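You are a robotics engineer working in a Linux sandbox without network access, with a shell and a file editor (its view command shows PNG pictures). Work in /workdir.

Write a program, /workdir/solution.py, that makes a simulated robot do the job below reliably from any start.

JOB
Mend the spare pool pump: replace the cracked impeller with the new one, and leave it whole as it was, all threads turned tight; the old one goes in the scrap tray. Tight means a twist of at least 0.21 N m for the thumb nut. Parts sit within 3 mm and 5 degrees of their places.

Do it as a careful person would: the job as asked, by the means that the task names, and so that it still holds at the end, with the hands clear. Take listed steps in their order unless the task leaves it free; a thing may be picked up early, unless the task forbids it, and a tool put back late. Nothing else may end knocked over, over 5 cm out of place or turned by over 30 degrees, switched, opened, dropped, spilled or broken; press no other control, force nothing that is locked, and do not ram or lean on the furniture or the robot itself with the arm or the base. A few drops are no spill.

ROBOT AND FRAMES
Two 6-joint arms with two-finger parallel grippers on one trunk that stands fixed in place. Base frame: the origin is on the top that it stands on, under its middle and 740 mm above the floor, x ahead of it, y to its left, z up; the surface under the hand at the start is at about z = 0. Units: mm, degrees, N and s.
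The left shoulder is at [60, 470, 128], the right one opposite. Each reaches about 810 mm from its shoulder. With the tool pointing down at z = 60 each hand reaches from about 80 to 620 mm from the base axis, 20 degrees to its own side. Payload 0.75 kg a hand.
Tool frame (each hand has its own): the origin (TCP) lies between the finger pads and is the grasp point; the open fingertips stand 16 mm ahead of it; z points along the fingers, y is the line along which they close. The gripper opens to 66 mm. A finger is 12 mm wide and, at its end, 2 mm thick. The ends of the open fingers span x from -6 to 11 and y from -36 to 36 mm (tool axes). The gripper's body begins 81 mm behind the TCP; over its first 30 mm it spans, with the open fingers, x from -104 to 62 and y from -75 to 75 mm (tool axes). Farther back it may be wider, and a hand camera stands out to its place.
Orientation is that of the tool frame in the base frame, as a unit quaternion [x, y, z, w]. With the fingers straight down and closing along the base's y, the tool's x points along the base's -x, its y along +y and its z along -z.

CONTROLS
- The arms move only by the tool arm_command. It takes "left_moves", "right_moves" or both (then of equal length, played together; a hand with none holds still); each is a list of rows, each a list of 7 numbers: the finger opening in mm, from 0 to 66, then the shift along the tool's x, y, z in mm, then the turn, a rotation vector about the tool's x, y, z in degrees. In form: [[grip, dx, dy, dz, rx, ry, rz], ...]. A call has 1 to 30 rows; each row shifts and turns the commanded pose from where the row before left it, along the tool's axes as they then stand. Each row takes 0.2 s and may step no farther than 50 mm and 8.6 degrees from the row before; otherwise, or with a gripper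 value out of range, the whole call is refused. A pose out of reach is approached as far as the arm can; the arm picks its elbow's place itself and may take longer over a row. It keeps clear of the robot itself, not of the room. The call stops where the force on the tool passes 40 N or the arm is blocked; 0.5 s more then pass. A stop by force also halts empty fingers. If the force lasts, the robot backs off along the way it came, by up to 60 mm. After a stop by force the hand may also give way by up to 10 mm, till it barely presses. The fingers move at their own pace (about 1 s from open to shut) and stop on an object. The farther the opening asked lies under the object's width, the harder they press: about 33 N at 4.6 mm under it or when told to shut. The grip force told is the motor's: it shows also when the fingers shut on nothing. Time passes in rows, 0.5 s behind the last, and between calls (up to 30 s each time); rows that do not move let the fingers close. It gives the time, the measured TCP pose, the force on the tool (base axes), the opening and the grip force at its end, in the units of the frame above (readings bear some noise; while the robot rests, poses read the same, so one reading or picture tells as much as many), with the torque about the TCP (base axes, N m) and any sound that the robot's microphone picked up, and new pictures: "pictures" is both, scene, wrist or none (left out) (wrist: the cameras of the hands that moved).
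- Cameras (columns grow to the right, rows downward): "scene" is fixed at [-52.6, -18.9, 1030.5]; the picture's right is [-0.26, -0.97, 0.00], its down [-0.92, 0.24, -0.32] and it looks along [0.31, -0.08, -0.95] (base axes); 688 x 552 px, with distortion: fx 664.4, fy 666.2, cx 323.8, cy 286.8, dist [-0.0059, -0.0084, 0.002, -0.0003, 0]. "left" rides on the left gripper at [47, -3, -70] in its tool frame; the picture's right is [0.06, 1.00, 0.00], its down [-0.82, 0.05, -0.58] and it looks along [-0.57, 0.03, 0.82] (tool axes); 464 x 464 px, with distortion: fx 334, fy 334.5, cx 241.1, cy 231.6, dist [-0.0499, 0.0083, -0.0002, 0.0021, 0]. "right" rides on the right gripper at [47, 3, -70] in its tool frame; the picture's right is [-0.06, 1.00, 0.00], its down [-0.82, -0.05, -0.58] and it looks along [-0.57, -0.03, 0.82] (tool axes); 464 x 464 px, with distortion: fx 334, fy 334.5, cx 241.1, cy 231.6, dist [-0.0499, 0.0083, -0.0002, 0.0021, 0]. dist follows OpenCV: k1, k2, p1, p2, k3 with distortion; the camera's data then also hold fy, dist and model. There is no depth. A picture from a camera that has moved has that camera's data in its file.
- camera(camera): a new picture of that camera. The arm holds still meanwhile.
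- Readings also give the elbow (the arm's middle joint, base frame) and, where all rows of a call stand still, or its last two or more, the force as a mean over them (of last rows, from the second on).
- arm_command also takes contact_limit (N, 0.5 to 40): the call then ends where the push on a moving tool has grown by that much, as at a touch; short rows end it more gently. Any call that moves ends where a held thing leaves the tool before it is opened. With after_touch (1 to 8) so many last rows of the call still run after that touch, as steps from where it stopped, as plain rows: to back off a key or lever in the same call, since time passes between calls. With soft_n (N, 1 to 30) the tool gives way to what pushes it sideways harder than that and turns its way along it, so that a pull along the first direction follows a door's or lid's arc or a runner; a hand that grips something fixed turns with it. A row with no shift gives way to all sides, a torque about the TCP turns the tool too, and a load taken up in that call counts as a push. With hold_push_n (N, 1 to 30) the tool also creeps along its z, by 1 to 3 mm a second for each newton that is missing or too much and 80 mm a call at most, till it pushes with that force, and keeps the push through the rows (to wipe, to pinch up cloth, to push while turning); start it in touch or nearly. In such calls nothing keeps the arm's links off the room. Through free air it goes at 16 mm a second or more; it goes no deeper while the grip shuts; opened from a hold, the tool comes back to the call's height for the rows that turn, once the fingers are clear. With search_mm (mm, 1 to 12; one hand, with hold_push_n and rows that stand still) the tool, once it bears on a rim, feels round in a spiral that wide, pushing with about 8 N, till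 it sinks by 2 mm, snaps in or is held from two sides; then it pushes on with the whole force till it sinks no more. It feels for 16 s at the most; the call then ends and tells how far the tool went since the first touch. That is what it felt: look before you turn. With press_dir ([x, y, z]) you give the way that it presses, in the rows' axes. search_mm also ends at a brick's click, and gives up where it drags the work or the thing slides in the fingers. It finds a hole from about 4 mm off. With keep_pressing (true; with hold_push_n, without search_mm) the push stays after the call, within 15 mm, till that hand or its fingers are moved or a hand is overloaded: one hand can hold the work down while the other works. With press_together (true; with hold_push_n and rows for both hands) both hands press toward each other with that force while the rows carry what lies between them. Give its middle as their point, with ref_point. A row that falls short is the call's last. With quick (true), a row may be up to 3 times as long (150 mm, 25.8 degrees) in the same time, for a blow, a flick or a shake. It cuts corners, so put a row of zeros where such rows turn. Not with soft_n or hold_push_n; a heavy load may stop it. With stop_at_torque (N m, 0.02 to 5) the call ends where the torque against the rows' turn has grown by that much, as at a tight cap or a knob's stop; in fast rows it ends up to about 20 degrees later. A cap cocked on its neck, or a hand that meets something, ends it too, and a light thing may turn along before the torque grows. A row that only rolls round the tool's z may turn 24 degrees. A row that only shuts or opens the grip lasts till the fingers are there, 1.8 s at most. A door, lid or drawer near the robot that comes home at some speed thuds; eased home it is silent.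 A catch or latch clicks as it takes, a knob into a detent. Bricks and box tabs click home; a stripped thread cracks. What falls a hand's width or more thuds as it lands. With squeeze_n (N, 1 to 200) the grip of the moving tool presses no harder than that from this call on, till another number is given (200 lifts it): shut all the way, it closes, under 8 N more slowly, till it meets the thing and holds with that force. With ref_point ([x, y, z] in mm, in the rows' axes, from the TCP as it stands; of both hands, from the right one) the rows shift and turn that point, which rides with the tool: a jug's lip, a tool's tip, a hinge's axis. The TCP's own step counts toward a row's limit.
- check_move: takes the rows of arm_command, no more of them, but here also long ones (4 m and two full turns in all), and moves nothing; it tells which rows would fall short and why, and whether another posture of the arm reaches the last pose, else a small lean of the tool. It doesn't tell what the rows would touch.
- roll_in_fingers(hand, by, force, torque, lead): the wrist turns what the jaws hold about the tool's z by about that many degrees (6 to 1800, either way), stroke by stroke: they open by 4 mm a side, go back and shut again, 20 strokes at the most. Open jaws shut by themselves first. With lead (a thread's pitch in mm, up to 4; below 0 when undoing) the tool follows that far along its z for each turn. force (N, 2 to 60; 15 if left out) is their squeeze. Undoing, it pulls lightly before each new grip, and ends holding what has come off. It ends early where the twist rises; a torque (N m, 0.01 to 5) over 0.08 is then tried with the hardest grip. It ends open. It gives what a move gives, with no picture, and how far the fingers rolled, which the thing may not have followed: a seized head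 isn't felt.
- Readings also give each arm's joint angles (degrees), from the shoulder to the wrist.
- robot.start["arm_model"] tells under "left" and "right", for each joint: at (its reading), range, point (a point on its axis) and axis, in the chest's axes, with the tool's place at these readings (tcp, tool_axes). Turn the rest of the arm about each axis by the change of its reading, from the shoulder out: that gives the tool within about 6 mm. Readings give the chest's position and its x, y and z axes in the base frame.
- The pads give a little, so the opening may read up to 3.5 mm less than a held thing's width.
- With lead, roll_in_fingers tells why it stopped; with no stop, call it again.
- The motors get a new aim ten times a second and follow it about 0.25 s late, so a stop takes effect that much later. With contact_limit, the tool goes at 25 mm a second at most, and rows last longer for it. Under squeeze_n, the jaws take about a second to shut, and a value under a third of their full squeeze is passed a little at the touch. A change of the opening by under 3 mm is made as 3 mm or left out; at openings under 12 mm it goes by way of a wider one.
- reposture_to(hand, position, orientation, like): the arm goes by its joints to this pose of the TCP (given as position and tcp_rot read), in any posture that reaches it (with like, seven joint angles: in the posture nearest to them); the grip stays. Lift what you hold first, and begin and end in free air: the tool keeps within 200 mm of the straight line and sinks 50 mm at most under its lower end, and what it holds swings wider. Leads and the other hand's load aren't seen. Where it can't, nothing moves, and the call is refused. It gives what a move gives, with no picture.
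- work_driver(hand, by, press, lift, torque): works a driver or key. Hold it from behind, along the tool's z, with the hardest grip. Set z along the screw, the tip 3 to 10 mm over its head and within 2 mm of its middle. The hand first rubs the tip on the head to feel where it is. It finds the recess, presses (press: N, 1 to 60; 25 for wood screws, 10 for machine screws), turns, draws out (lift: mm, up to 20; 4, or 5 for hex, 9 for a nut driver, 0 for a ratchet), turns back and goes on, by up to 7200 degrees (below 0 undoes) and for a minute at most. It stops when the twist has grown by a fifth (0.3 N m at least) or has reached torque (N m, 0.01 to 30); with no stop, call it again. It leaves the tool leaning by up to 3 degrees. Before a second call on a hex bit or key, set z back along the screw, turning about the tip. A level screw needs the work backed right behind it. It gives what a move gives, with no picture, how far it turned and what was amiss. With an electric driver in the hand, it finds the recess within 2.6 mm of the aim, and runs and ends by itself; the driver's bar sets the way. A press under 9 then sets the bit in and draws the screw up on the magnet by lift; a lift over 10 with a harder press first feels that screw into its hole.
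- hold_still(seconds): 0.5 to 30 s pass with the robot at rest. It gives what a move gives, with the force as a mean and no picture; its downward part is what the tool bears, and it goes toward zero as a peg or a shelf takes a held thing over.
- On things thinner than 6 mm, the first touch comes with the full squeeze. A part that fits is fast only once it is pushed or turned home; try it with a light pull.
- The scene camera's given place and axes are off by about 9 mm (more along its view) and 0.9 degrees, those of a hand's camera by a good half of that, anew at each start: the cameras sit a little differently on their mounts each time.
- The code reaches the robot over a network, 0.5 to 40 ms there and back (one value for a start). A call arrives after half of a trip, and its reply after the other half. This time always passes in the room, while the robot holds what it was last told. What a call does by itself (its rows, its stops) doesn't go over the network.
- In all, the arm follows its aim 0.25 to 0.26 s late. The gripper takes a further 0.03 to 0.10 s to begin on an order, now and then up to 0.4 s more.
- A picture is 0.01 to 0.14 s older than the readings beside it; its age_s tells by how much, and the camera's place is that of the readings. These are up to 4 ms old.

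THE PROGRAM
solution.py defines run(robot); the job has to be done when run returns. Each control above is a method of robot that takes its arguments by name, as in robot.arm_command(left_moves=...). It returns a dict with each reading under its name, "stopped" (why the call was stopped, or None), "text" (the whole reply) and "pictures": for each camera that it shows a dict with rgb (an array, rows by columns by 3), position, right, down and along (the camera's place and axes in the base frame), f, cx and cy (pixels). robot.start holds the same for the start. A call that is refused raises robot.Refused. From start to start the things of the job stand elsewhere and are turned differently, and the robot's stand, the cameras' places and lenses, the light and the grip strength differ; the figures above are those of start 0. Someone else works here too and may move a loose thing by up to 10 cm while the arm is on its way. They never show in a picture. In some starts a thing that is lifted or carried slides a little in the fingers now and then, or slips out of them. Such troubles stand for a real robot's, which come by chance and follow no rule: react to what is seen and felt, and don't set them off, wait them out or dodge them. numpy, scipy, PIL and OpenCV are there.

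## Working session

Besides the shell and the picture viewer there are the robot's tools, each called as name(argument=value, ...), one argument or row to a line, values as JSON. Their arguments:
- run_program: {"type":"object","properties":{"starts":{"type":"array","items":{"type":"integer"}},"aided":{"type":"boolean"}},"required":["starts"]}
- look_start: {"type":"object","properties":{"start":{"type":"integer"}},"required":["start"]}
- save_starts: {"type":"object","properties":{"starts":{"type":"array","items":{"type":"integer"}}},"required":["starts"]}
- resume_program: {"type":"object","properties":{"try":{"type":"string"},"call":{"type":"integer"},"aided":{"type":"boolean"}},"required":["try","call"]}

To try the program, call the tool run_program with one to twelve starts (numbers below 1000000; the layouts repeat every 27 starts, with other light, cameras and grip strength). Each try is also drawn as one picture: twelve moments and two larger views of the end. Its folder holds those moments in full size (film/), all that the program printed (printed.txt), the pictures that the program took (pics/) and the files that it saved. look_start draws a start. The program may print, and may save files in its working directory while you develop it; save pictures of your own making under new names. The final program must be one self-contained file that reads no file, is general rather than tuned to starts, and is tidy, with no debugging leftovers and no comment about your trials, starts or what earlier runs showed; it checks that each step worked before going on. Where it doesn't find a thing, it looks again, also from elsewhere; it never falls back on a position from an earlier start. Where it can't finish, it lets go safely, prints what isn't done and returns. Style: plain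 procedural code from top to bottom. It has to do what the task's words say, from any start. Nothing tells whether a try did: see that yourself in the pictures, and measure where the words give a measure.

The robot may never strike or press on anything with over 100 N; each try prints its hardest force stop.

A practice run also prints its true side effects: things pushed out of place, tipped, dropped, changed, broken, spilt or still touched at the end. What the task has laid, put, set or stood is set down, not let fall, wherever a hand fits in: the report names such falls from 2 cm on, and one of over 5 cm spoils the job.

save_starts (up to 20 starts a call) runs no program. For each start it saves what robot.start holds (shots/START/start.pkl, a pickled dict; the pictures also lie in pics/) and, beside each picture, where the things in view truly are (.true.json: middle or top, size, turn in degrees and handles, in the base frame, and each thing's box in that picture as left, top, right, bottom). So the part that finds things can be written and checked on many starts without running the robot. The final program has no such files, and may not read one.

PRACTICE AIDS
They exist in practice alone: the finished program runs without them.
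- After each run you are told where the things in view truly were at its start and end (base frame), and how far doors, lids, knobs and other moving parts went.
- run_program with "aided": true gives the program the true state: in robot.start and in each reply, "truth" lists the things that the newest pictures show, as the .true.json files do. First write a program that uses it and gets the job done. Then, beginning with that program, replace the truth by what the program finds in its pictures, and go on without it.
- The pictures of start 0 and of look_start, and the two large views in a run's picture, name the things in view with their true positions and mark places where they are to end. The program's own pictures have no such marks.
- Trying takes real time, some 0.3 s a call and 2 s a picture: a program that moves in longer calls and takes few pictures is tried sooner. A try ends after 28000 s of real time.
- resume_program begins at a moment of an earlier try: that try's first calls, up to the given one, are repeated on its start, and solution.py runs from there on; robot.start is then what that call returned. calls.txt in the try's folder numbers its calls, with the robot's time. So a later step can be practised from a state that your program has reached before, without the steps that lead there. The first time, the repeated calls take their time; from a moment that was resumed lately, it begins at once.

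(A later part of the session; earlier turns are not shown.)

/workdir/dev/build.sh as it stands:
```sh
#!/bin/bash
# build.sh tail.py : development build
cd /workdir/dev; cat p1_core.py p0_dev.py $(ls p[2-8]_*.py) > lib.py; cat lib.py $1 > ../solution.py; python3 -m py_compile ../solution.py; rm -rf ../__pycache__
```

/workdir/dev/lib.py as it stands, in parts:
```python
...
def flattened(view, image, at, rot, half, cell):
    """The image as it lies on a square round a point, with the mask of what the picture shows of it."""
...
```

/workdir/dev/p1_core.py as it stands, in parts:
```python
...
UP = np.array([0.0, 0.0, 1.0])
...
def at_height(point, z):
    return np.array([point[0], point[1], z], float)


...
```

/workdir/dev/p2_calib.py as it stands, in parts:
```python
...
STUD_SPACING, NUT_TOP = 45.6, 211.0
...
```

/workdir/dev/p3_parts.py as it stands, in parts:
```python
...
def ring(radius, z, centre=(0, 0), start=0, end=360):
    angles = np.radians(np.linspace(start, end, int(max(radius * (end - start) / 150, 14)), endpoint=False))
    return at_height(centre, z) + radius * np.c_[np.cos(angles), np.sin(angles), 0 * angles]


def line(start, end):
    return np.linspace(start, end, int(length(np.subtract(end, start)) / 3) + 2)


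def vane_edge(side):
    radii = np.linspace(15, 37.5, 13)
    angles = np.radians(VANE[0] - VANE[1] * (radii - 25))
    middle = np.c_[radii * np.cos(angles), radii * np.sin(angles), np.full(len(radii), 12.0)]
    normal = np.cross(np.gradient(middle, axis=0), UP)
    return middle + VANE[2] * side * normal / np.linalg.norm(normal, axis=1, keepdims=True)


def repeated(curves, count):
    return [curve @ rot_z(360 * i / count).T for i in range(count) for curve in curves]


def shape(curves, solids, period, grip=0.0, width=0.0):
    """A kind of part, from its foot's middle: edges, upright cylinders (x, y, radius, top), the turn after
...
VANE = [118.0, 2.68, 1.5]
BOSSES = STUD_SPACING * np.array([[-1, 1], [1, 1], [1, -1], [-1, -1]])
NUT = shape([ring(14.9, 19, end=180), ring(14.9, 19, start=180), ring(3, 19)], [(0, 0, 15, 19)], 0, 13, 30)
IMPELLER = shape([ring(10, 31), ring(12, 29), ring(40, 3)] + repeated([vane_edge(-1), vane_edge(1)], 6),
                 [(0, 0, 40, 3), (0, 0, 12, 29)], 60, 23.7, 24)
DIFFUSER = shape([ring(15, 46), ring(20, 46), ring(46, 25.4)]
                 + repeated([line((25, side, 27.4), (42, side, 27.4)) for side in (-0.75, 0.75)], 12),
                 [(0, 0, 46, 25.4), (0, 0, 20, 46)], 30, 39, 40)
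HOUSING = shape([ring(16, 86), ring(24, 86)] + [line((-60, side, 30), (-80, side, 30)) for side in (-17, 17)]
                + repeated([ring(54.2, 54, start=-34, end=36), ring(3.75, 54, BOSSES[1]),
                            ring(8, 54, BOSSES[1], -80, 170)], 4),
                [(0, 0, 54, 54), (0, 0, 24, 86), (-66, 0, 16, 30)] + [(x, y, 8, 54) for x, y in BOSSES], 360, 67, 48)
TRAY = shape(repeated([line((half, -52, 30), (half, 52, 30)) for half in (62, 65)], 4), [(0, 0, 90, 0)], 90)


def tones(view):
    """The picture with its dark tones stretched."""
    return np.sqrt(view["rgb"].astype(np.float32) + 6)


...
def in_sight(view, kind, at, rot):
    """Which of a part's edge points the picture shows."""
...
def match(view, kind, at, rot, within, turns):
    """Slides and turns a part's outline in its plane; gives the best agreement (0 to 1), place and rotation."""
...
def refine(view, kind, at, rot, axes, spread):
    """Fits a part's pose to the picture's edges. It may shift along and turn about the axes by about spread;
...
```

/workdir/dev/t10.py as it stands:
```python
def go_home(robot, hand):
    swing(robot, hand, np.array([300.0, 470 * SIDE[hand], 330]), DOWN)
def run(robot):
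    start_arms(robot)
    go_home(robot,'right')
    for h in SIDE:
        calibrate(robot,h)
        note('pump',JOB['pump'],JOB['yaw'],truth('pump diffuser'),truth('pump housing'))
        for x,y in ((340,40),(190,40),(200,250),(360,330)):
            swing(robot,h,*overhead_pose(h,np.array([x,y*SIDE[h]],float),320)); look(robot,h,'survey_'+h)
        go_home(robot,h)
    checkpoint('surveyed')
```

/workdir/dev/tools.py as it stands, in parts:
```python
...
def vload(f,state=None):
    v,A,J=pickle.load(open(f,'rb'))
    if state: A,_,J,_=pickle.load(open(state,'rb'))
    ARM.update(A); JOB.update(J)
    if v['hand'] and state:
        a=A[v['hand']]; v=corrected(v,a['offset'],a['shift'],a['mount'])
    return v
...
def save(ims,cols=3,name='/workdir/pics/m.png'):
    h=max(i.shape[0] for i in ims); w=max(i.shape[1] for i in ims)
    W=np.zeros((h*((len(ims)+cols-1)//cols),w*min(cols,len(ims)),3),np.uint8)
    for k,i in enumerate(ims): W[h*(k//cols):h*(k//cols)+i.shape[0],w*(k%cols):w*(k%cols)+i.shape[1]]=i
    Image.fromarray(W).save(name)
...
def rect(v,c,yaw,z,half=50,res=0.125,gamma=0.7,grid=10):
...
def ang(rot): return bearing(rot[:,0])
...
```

View /workdir/pics/m.png

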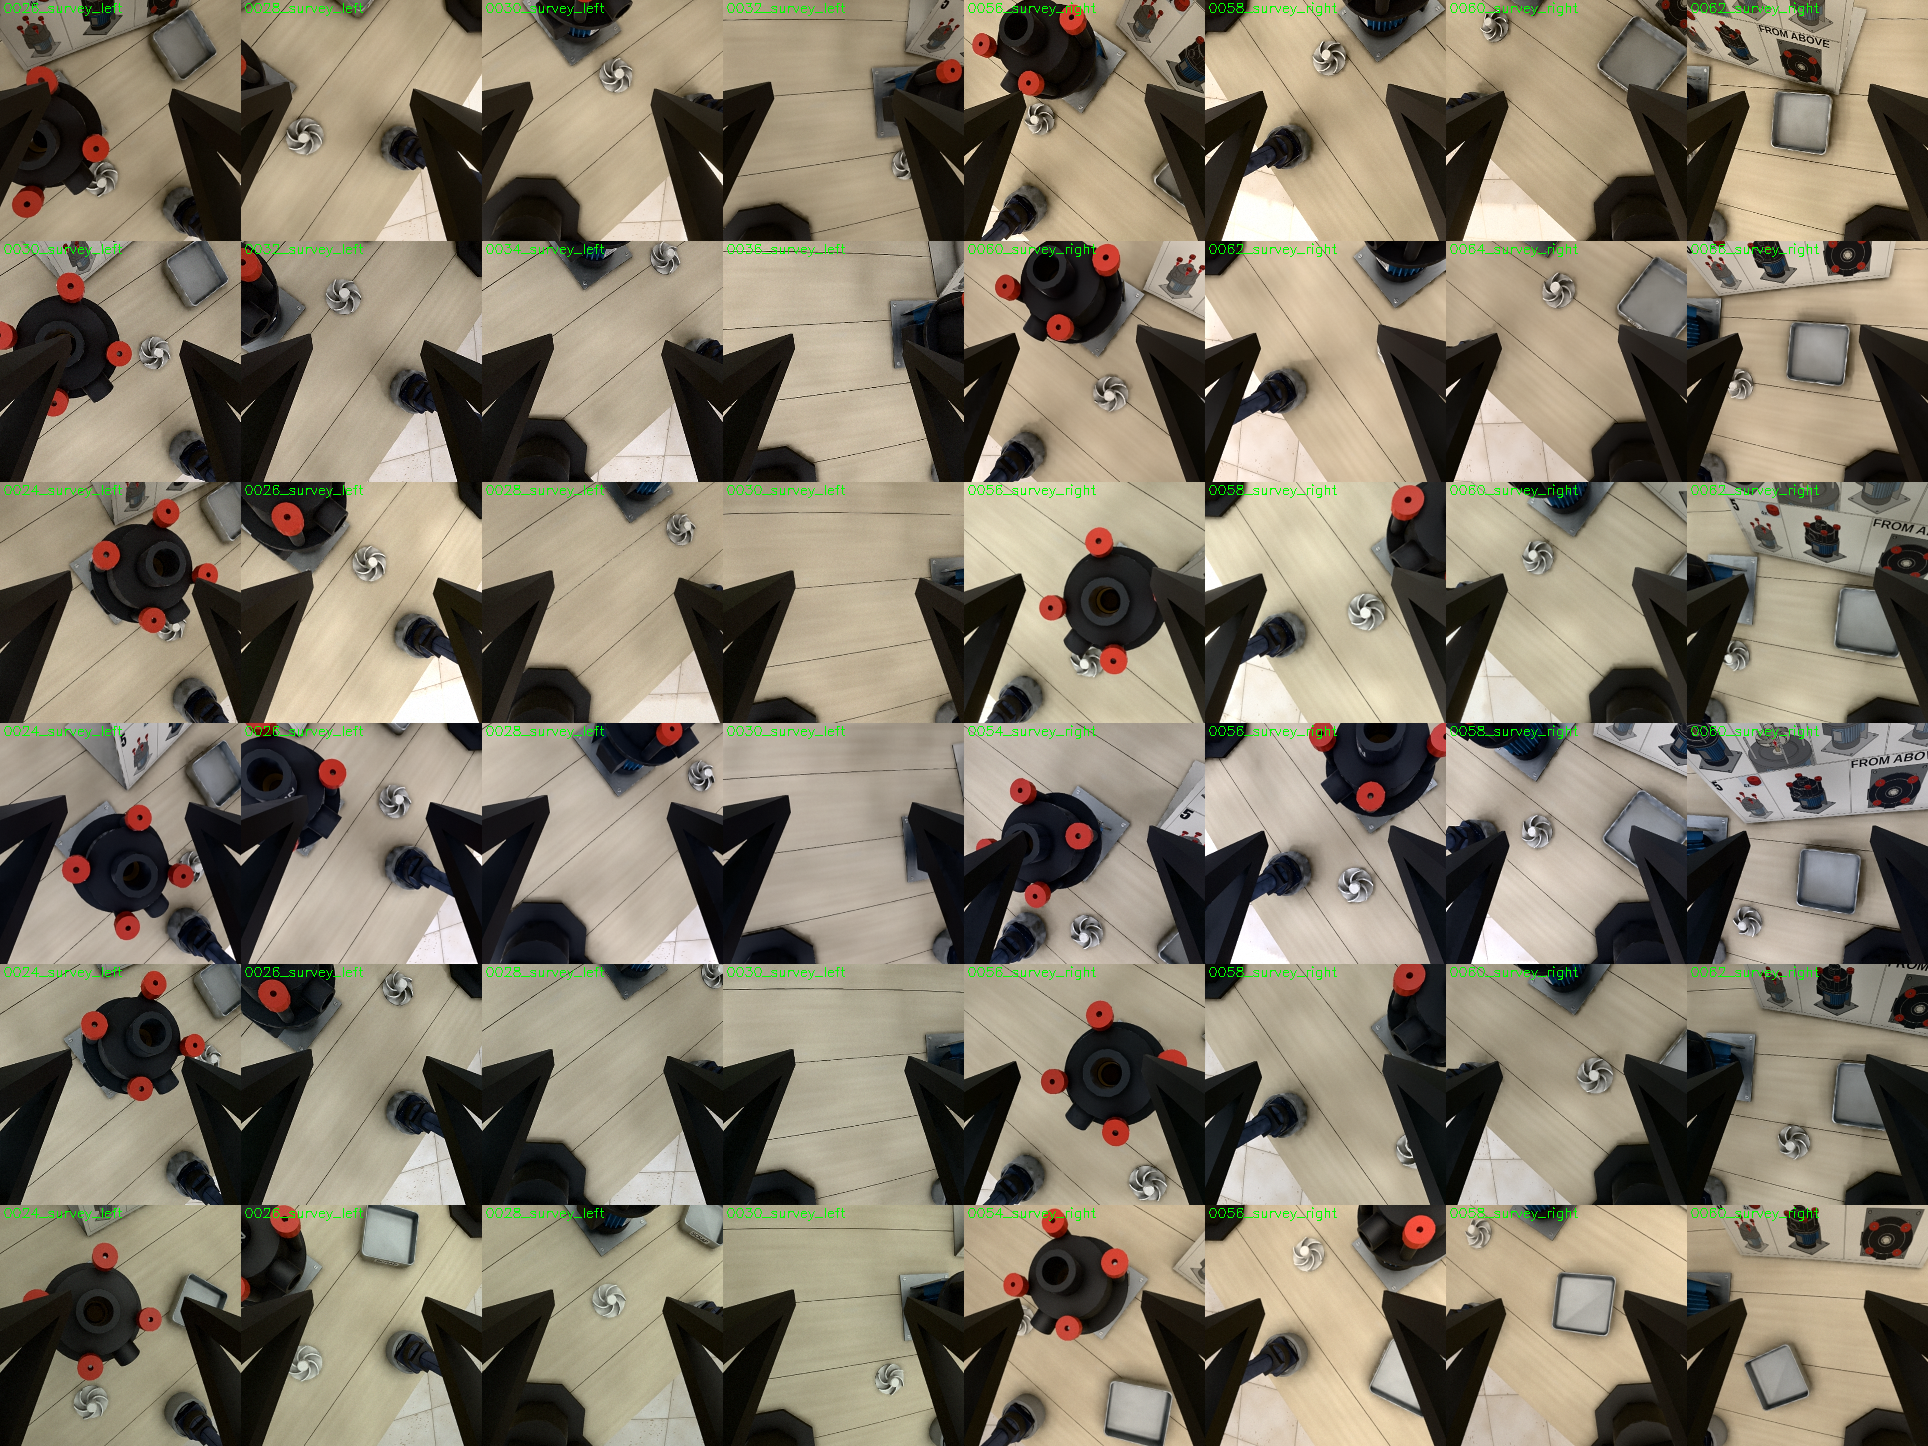

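```bash
cd /workdir/dev; python3 - <<'E'
s=open('p3_parts.py').read()
a=s.index('def vane_edge'); b=s.index('def repeated')
s=s[:a]+'''def vane_edge(side):
    radii = np.linspace(15, 37.5, 13)
    angles = np.radians(115.7 - 2.57 * (radii - 25) - 0.0016 * (radii - 25) ** 2)
    middle = np.c_[radii * np.cos(angles), radii * np.sin(angles), np.full(len(radii), 12.2)]
    normal = np.cross(np.gradient(middle, axis=0), UP)
    return middle + 1.5 * side * normal / np.linalg.norm(normal, axis=1, keepdims=True)


'''+s[b:]
a=s.index('VANE = '); b=s.index('def tones')
s=s[:a]+'''BOSSES = STUD_SPACING * np.array([[-1, 1], [1, 1], [1, -1], [-1, -1]])
NUT = shape([ring(14.6, 19, end=180), ring(14.6, 19, start=180), ring(3.2, 19)], [(0, 0, 14.6, 19)], 0, 13, 30)
IMPELLER = shape([ring(9.5, 31.3), ring(11.55, 29.2), ring(40.1, 3.1)] + repeated([vane_edge(-1), vane_edge(1)], 6),
                 [(0, 0, 40.1, 3.1), (0, 0, 11.55, 29.2)], 60, 24, 24)
DIFFUSER = shape([ring(14.85, 46.3), ring(19.7, 46.3), ring(46, 25.9)]
                 + repeated([line((25, side, 28.5), (42, side, 28.5)) for side in (-0.9, 0.9)], 12),
                 [(0, 0, 46, 25.9), (0, 0, 19.7, 46.3)], 30, 40, 40)
HOUSING = shape([ring(15.9, 86), ring(23.8, 86)]
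                + repeated([ring(54.4, 53.7, start=-34, end=36), ring(3.65, 53.7, BOSSES[1]),
                            ring(8.8, 53.7, BOSSES[1], -80, 170)], 4),
                [(0, 0, 54.4, 53.7), (0, 0, 23.8, 86), (-66, 0, 17, 49)] + [(x, y, 8.8, 53.7) for x, y in BOSSES],
                90, 69, 48)
TRAY = shape(repeated([line((half, -52, 30), (half, 52, 30)) for half in (62, 65)], 4), [(0, 0, 90, 0)], 90)


'''+s[b:]
open('p3_parts.py','w').write(s)
E
./build.sh t10.py; cat > an5.py <<'E'
from tools import *
ims=[]
for s in (1,2,5,6,15,23):
    fs=sorted(glob.glob(f'/workdir/runs/020_start{s}/views/*survey*'))
    vs=[vload(f) for f in fs]
    T={t['name']:t for v in vs for t in v['truth']}
    print(s,T['new impeller']['centre'],T['new impeller']['yaw'],T['scrap tray']['centre'],T['scrap tray']['yaw'])
    for v in vs:
        t0=time.time(); out=''
        for k in (IMPELLER,TRAY):
            sc,at,rot=match(v,k,at_height(v['at'],0),np.eye(3),260,np.arange(0,k['period'],5.0))
            a,r,q=refine(v,k,at,rot,np.eye(3),np.array([2,2,2,1,1,3.]))
            out+='  | %.2f %s %5.1f q%.2f seen %.2f'%(sc,a,ang(r),q,in_sight(v,k,a,r).mean())
        print('  ',v['hand'][0],out,'%.1fs'%(time.time()-t0))
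    v=vs[-1]; sc,at,rot=match(v,TRAY,at_height(v['at'],0),np.eye(3),260,np.arange(0,90,5.0))
    ims.append(rect(v,at,ang(rot),30,80,0.3,1.0,10))
save(ims)
E
python3 an5.py
```

```text
1 [200.0, 110.0, 16.0] 84.0 [328.0, -244.0, 15.0] -90.0
   l   | 0.58 [208.22 111.38  -0.4 ]  53.8 q0.70 seen 0.97  | 0.49 [ 337.89 -210.7    -0.04]   0.0 q0.54 seen 0.98 0.4s
   l   | 0.71 [208.42 111.24  -0.82]  53.8 q0.81 seen 1.00  | 0.40 [329.9  -34.01  -0.25]   0.3 q0.37 seen 0.97 0.3s
   l   | 0.68 [208.66 111.3   -0.87]  53.9 q0.79 seen 0.98  | 0.45 [329.85 254.33  -0.14]  -0.3 q0.50 seen 0.78 0.3s
   l   | 0.18 [211.26 117.81   0.96]  47.6 q0.43 seen 0.37  | 0.43 [340.92 260.06  -0.11]   0.2 q0.44 seen 1.00 0.3s
   r   | 0.65 [208.5  111.89  -1.46]  53.5 q0.81 seen 0.95  | 0.38 [316.55 -42.19   0.07]   0.1 q0.38 seen 0.90 0.3s
   r   | 0.66 [208.87 112.82  -1.12]  53.8 q0.86 seen 0.98  | 0.41 [342.63  88.03  -2.88]   0.6 q0.45 seen 0.72 0.3s
   r   | 0.16 [ 465.   -261.62   -0.09]  30.5 q0.55 seen 0.30  | 0.56 [ 337.75 -241.74    1.51]   0.2 q0.83 seen 0.76 0.3s
   r   | 0.24 [ 454.41 -234.99   -0.65]  46.3 q0.39 seen 0.98  | 0.79 [ 334.82 -242.07   -0.38]   0.1 q0.86 seen 1.00 0.4s
2 [264.0, -77.0, 16.0] -75.0 [363.0, -279.0, 15.0] -90.0
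   l   | 0.65 [259.14 -80.92  -0.05]  15.1 q0.86 seen 0.98  | 0.44 [ 362.49 -134.44   -0.98]  -0.5 q0.42 seen 1.00 0.3s
   l   | 0.64 [259.46 -81.56   0.42]  15.0 q0.83 seen 0.98  | 0.36 [-44.23  91.25   0.35]  44.5 q0.52 seen 1.00 0.3s
   l   | 0.22 [344.59  62.18  -0.34]  21.5 q0.41 seen 0.91  | 0.42 [353.9 215.6  -0.2]  -0.0 q0.47 seen 1.00 0.3s
   l   | 0.16 [129.75 439.95  -0.12]  17.0 q0.36 seen 0.91  | 0.44 [515.96  93.25   0.27]  -0.4 q0.51 seen 1.00 0.3s
   r   | 0.67 [259.52 -78.6   -0.3 ]  15.2 q0.79 seen 0.99  | 0.37 [420.05 -78.71   0.52]   2.1 q0.52 seen 0.63 0.3s
   r   | 0.24 [-18.73   8.36   0.48]   9.3 q0.39 seen 0.96  | 0.42 [364.1   48.37  -0.43]   0.0 q0.49 seen 0.69 0.3s
   r   | 0.67 [260.2  -78.29  -1.47]  15.1 q0.81 seen 0.97  | 0.41 [  47.84 -297.3     0.72]  -0.1 q0.37 seen 1.00 0.3s
   r   | 0.27 [ 565.47 -327.28   -0.02]  53.8 q0.34 seen 0.97  | 0.82 [ 362.09 -281.63    0.11]  -0.1 q0.86 seen 1.00 0.3s
5 [190.0, -68.0, 16.0] -46.0 [328.0, -385.0, 15.0] -90.0
   l   | 0.33 [176.38 -69.57   0.1 ]  43.6 q0.54 seen 0.96  | 0.37 [295.39 104.87  -3.23]  -0.1 q0.48 seen 0.77 0.3s
   l   | 0.71 [176.44 -70.96  -0.52]  43.6 q0.81 seen 0.99  | 0.35 [325.99 -60.44   2.1 ]  79.7 q0.35 seen 0.92 0.3s
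   l   | 0.16 [299.94   8.1    1.46]  -1.4 q0.32 seen 0.95  | 0.43 [311.18 120.52  -0.51]  -0.0 q0.45 seen 0.98 0.3s
   l   | 0.14 [116.38 435.14   0.14]  21.9 q0.31 seen 0.65  | 0.25 [472.81 193.47  -0.29]   0.6 q0.28 seen 1.00 0.3s
   r   | 0.44 [175.84 -68.89   0.2 ]  44.2 q0.56 seen 0.97  | 0.34 [320.03 139.37   1.  ]   0.1 q0.33 seen 1.00 0.3s
   r   | 0.72 [175.94 -68.85  -0.12]  43.5 q0.79 seen 1.00  | 0.37 [  4.06 -23.9   -4.28]  -0.0 q0.42 seen 1.00 0.3s
   r   | 0.67 [176.32 -68.52   0.86]  43.5 q0.78 seen 0.96  | 0.45 [ 310.27 -190.71   -0.25]   0.0 q0.37 seen 0.99 0.3s
   r   | 0.21 [ 478.33 -265.2    -0.48]  -1.4 q0.41 seen 0.98  | 0.53 [ 318.06 -385.96    0.  ]  -0.3 q0.72 seen 0.63 0.3s
6 [111.0, -115.0, 16.0] 162.0 [257.0, -315.0, 15.0] -90.0
   l   | 0.26 [231.17  11.93  -0.24]   7.6 q0.28 seen 0.98  | 0.40 [ 274.72 -154.32    0.95]   1.0 q0.46 seen 0.76 0.3s
   l   | 0.62 [ 118.4  -113.21   -0.1 ]  12.4 q0.78 seen 0.97  | 0.37 [ 238.87 -156.14    0.07]   1.2 q0.41 seen 0.80 0.3s
   l   | 0.16 [272.57  42.44   0.53]  19.6 q0.30 seen 0.97  | 0.43 [258.53 191.67   0.  ]   1.0 q0.45 seen 0.92 0.3s
   l   | 0.12 [ 98.3  415.22   0.45]  35.0 q0.20 seen 0.71  | 0.41 [269.77 198.08   0.11]   1.0 q0.42 seen 1.00 0.3s
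   r   | 0.61 [ 119.34 -112.02   -1.43]  12.3 q0.82 seen 0.96  | 0.41 [324.22  23.97  -0.26]   0.4 q0.31 seen 1.00 0.3s
   r   | 0.69 [ 119.62 -112.49   -1.3 ]  12.3 q0.83 seen 0.99  | 0.39 [236.54 121.15  -0.02]   0.8 q0.50 seen 1.00 0.3s
   r   | 0.64 [ 120.32 -111.53   -0.74]  12.3 q0.83 seen 0.97  | 0.48 [ 271.95 -302.96   -0.23]   0.8 q0.56 seen 0.65 0.4s
   r   | 0.60 [ 120.98 -110.05   -0.38]  12.5 q0.77 seen 0.93  | 0.78 [ 273.45 -308.52    1.25]   0.8 q0.72 seen 1.00 0.4s
15 [196.0, -232.0, 16.0] 142.0 [328.0, -385.0, 15.0] -90.0
   l   | 0.20 [253.21 -30.7  -15.98]  34.4 q0.30 seen 0.99  | 0.36 [308.81 108.79  -2.46]   0.4 q0.55 seen 0.68 0.3s
   l   | 0.22 [337.14 -27.83  -3.12]  14.9 q0.39 seen 0.98  | 0.35 [299.4  -48.16  -0.93]   0.3 q0.53 seen 0.99 0.4s
   l   | 0.17 [321.44  12.79   0.23]  45.8 q0.33 seen 0.82  | 0.37 [299.12 123.29  -0.88]   0.3 q0.42 seen 1.00 0.3s
   l   | 0.14 [124.87 441.11  -0.13]  29.9 q0.34 seen 0.90  | 0.28 [157.2  302.69  -0.16]   0.3 q0.32 seen 1.00 0.4s
   r   | 0.62 [ 197.76 -231.1    -2.32]  52.5 q0.85 seen 0.93  | 0.35 [333.92 146.2    0.76]   0.3 q0.36 seen 1.00 0.3s
   r   | 0.24 [-15.52   9.72   0.55]  10.3 q0.36 seen 0.97  | 0.34 [  21.83 -103.57   -0.36]   0.4 q0.34 seen 1.00 0.4s
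   r   | 0.71 [ 198.19 -230.15   -0.97]  52.5 q0.82 seen 1.00  | 0.43 [ 325.52 -187.06   -0.31]   0.1 q0.34 seen 0.98 0.3s
   r   | 0.65 [ 198.41 -230.49   -1.41]  52.6 q0.83 seen 0.97  | 0.45 [ 334.83 -383.21   -1.79]   0.1 q0.80 seen 0.53 0.3s
23 [185.0, 160.0, 16.0] -172.0 [201.0, -197.0, 15.0] -150.0
   l   | 0.66 [187.01 163.68  -0.17]  37.9 q0.83 seen 0.97  | 0.45 [ 206.4  -189.91    0.11]  30.3 q0.50 seen 0.56 0.3s
   l   | 0.55 [186.93 163.05  -0.79]  38.1 q0.81 seen 0.69  | 0.75 [ 207.11 -177.98   -6.33]  30.5 q0.43 seen 0.97 0.3s
   l   | 0.71 [186.72 162.06  -0.75]  38.1 q0.82 seen 0.99  | 0.44 [324.32 190.05  -0.26]   0.3 q0.46 seen 0.96 0.3s
   l   | 0.68 [185.43 163.91  -2.21]  38.0 q0.83 seen 0.96  | 0.41 [335.31 199.19   0.11]   0.3 q0.42 seen 1.00 0.3s
   r   | 0.19 [340.35 161.92   0.16]  56.3 q0.30 seen 0.96  | 0.75 [ 208.73 -191.77   -0.54]  30.0 q0.71 seen 0.83 0.3s
   r   | 0.69 [188.55 164.39  -2.49]  38.0 q0.81 seen 0.96  | 0.38 [302.39  43.1   -0.26]   0.3 q0.47 seen 0.93 0.3s
   r   | 0.17 [ 202.15 -238.14   -0.07]  33.6 q0.15 seen 1.00  | 0.85 [ 206.37 -194.83   -1.04]  30.0 q0.94 seen 1.00 0.3s
   r   | 0.28 [ 523.18 -404.01   -0.13]  39.4 q0.34 seen 0.97  | 0.83 [ 208.51 -196.43    0.06]  29.9 q0.67 seen 1.00 0.3s
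```

View /workdir/pics/m.png

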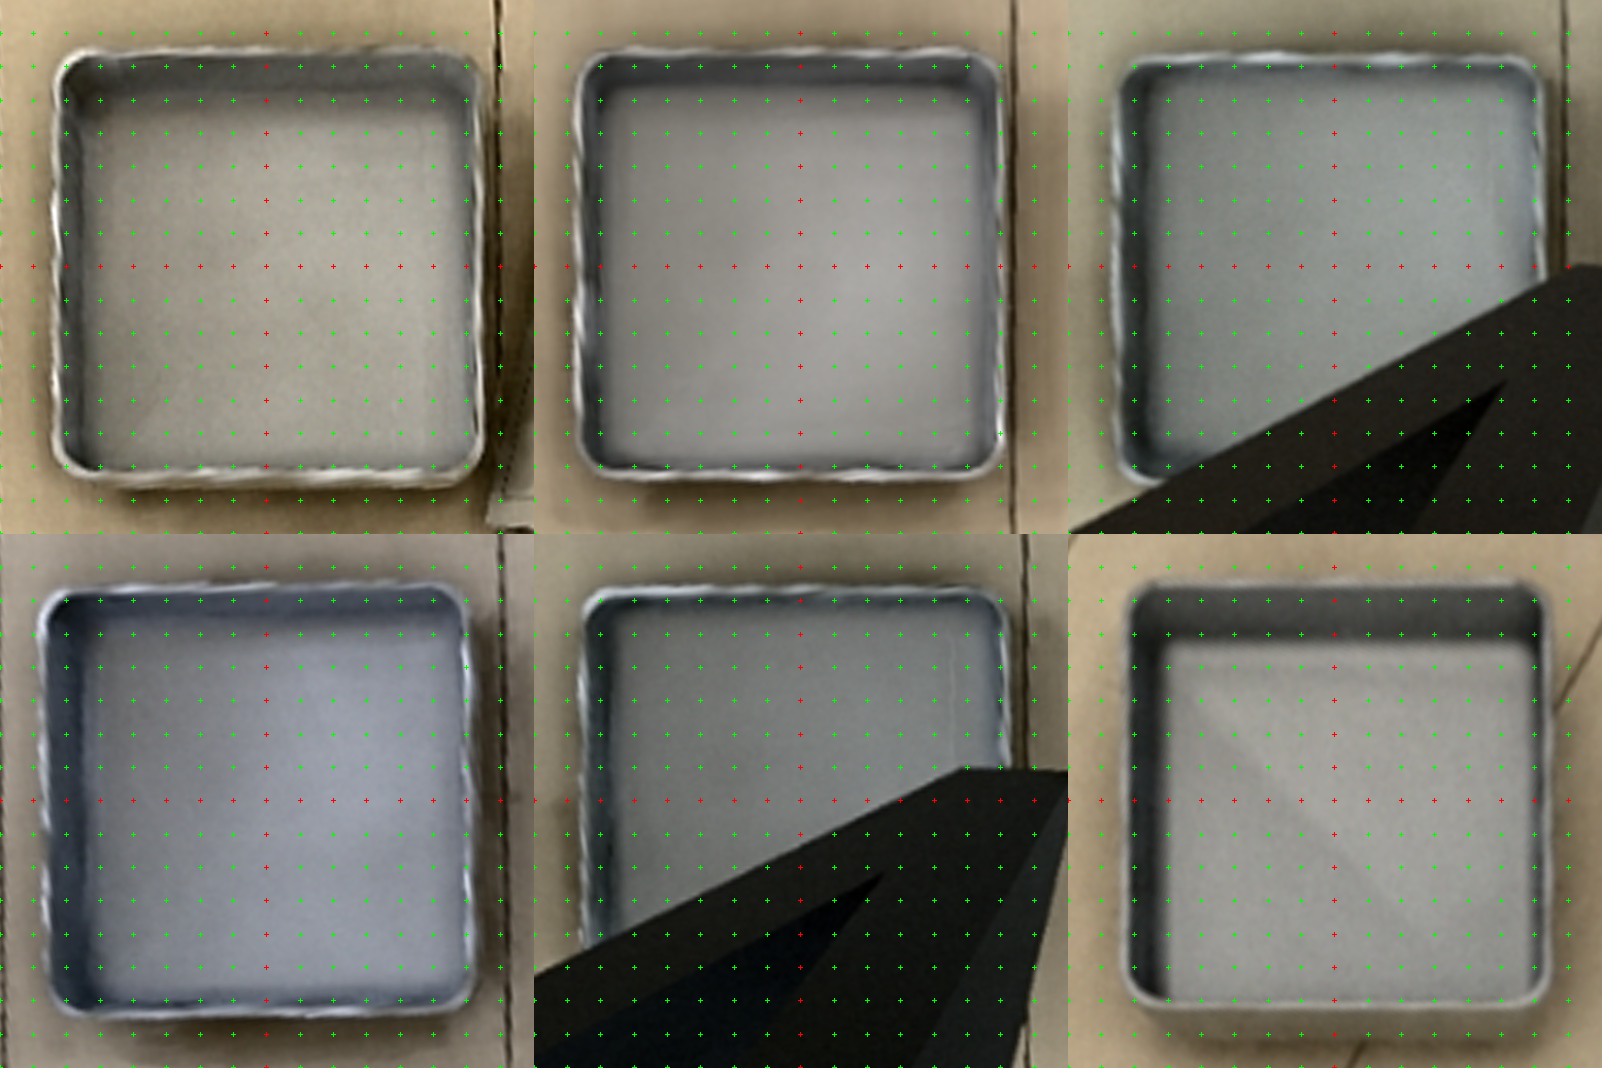

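```bash
cd /workdir/dev; cat > an6.py <<'E'
from tools import *
CELL=5.0; HALF=130
def bare_table(view):
    flat, clear = flattened(view, cv2.medianBlur(view["rgb"], 5).astype(np.float32), np.zeros(3), np.eye(3), HALF, CELL)
    logs = np.log(flat + 8)
    colour = np.stack([logs[..., 0] - logs[..., 2], logs[..., 0] - 2*logs[..., 1] + logs[...,2], logs.mean(2)], -1)
    return colour, clear
ims=[]
for s in (1,2,5,6,15,23):
    fs=sorted(glob.glob(f'/workdir/runs/020_start{s}/views/*survey*'))
    vs=[vload(f) for f in fs]
    bare=np.zeros((2*HALF+1,)*2,bool); mos=np.zeros((2*HALF+1,)*2+(3,),np.uint8)
    for v in vs:
        c,clear=bare_table(v)
        light=clear&(c[...,2]>np.percentile(c[clear][:,2],75)-0.5)
        wood=np.median(c[light],0)
        ok=clear&np.all(np.abs(c-wood)<[0.085,0.06,0.45],-1)
        ok=cv2.morphologyEx(ok.astype(np.uint8),cv2.MORPH_OPEN,np.ones((7,7),np.uint8))>0
        print(s,wood,ok.sum())
        bare|=ok
        f,_=flattened(v,v['rgb'],np.zeros(3),np.eye(3),HALF,CELL); mos=np.where((clear&(f.mean(2)>mos.mean(2)))[...,None],f,mos)
    im=mos.copy(); im[bare]=im[bare]//2+np.array([0,100,0],np.uint8)
    im=im[:,110:].transpose(1,0,2)[::-1,::-1]
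    ims.append(cv2.resize(im,None,fx=3,fy=3,interpolation=cv2.INTER_NEAREST))
save(ims,2)
E
python3 an6.py | awk '{printf "%s; ",$0} NR%8==0{print ""}'
```

```text
1 [ 0.28 -0.09  4.96] 5339; 1 [ 0.28 -0.09  5.13] 8314; 1 [ 0.27 -0.09  5.15] 7288; 1 [ 0.27 -0.09  5.06] 7506; 1 [ 0.31 -0.1   5.15] 5670; 1 [ 0.3  -0.09  5.22] 7319; 1 [ 0.31 -0.1   5.12] 7410; 1 [ 0.31 -0.1   5.2 ] 5606; 
2 [ 0.21 -0.06  5.08] 6751; 2 [ 0.21 -0.06  5.12] 8001; 2 [ 0.2  -0.06  5.17] 7704; 2 [ 0.2  -0.06  5.22] 8490; 2 [ 0.27 -0.06  5.17] 6404; 2 [ 0.26 -0.06  5.26] 7188; 2 [ 0.27 -0.06  5.15] 7610; 2 [ 0.27 -0.06  5.17] 6340; 
5 [ 0.23 -0.08  5.08] 5771; 5 [ 0.23 -0.08  5.31] 7360; 5 [ 0.23 -0.08  5.16] 8300; 5 [ 0.23 -0.08  5.17] 9980; 5 [ 0.19 -0.1   5.28] 7735; 5 [ 0.19 -0.1   5.34] 7718; 5 [ 0.19 -0.1   5.22] 7915; 5 [ 0.19 -0.1   5.15] 5937; 
6 [ 0.14 -0.02  5.08] 4821; 6 [ 0.14 -0.02  5.22] 7384; 6 [ 0.14 -0.02  5.22] 7094; 6 [ 0.14 -0.02  5.15] 9431; 6 [ 0.12 -0.01  5.17] 7176; 6 [ 0.12 -0.01  5.29] 7236; 6 [ 0.13 -0.01  5.26] 7443; 6 [ 0.12 -0.01  5.16] 3955; 
15 [ 0.17 -0.1   5.09] 6414; 15 [ 0.16 -0.09  5.14] 7256; 15 [ 0.16 -0.09  5.13] 8229; 15 [ 0.16 -0.09  5.15] 9724; 15 [ 0.18 -0.08  5.13] 7823; 15 [ 0.18 -0.08  5.16] 7838; 15 [ 0.19 -0.08  5.08] 8297; 15 [ 0.2  -0.08  5.01] 6917; 
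23 [ 0.21 -0.15  5.03] 7197; 23 [ 0.21 -0.15  5.18] 6906; 23 [ 0.2  -0.15  5.14] 7340; 23 [ 0.21 -0.15  5.13] 9108; 23 [ 0.29 -0.09  5.17] 6369; 23 [ 0.28 -0.08  5.29] 6975; 23 [ 0.29 -0.09  5.21] 7687; 23 [ 0.29 -0.09  5.13] 6753; 
```

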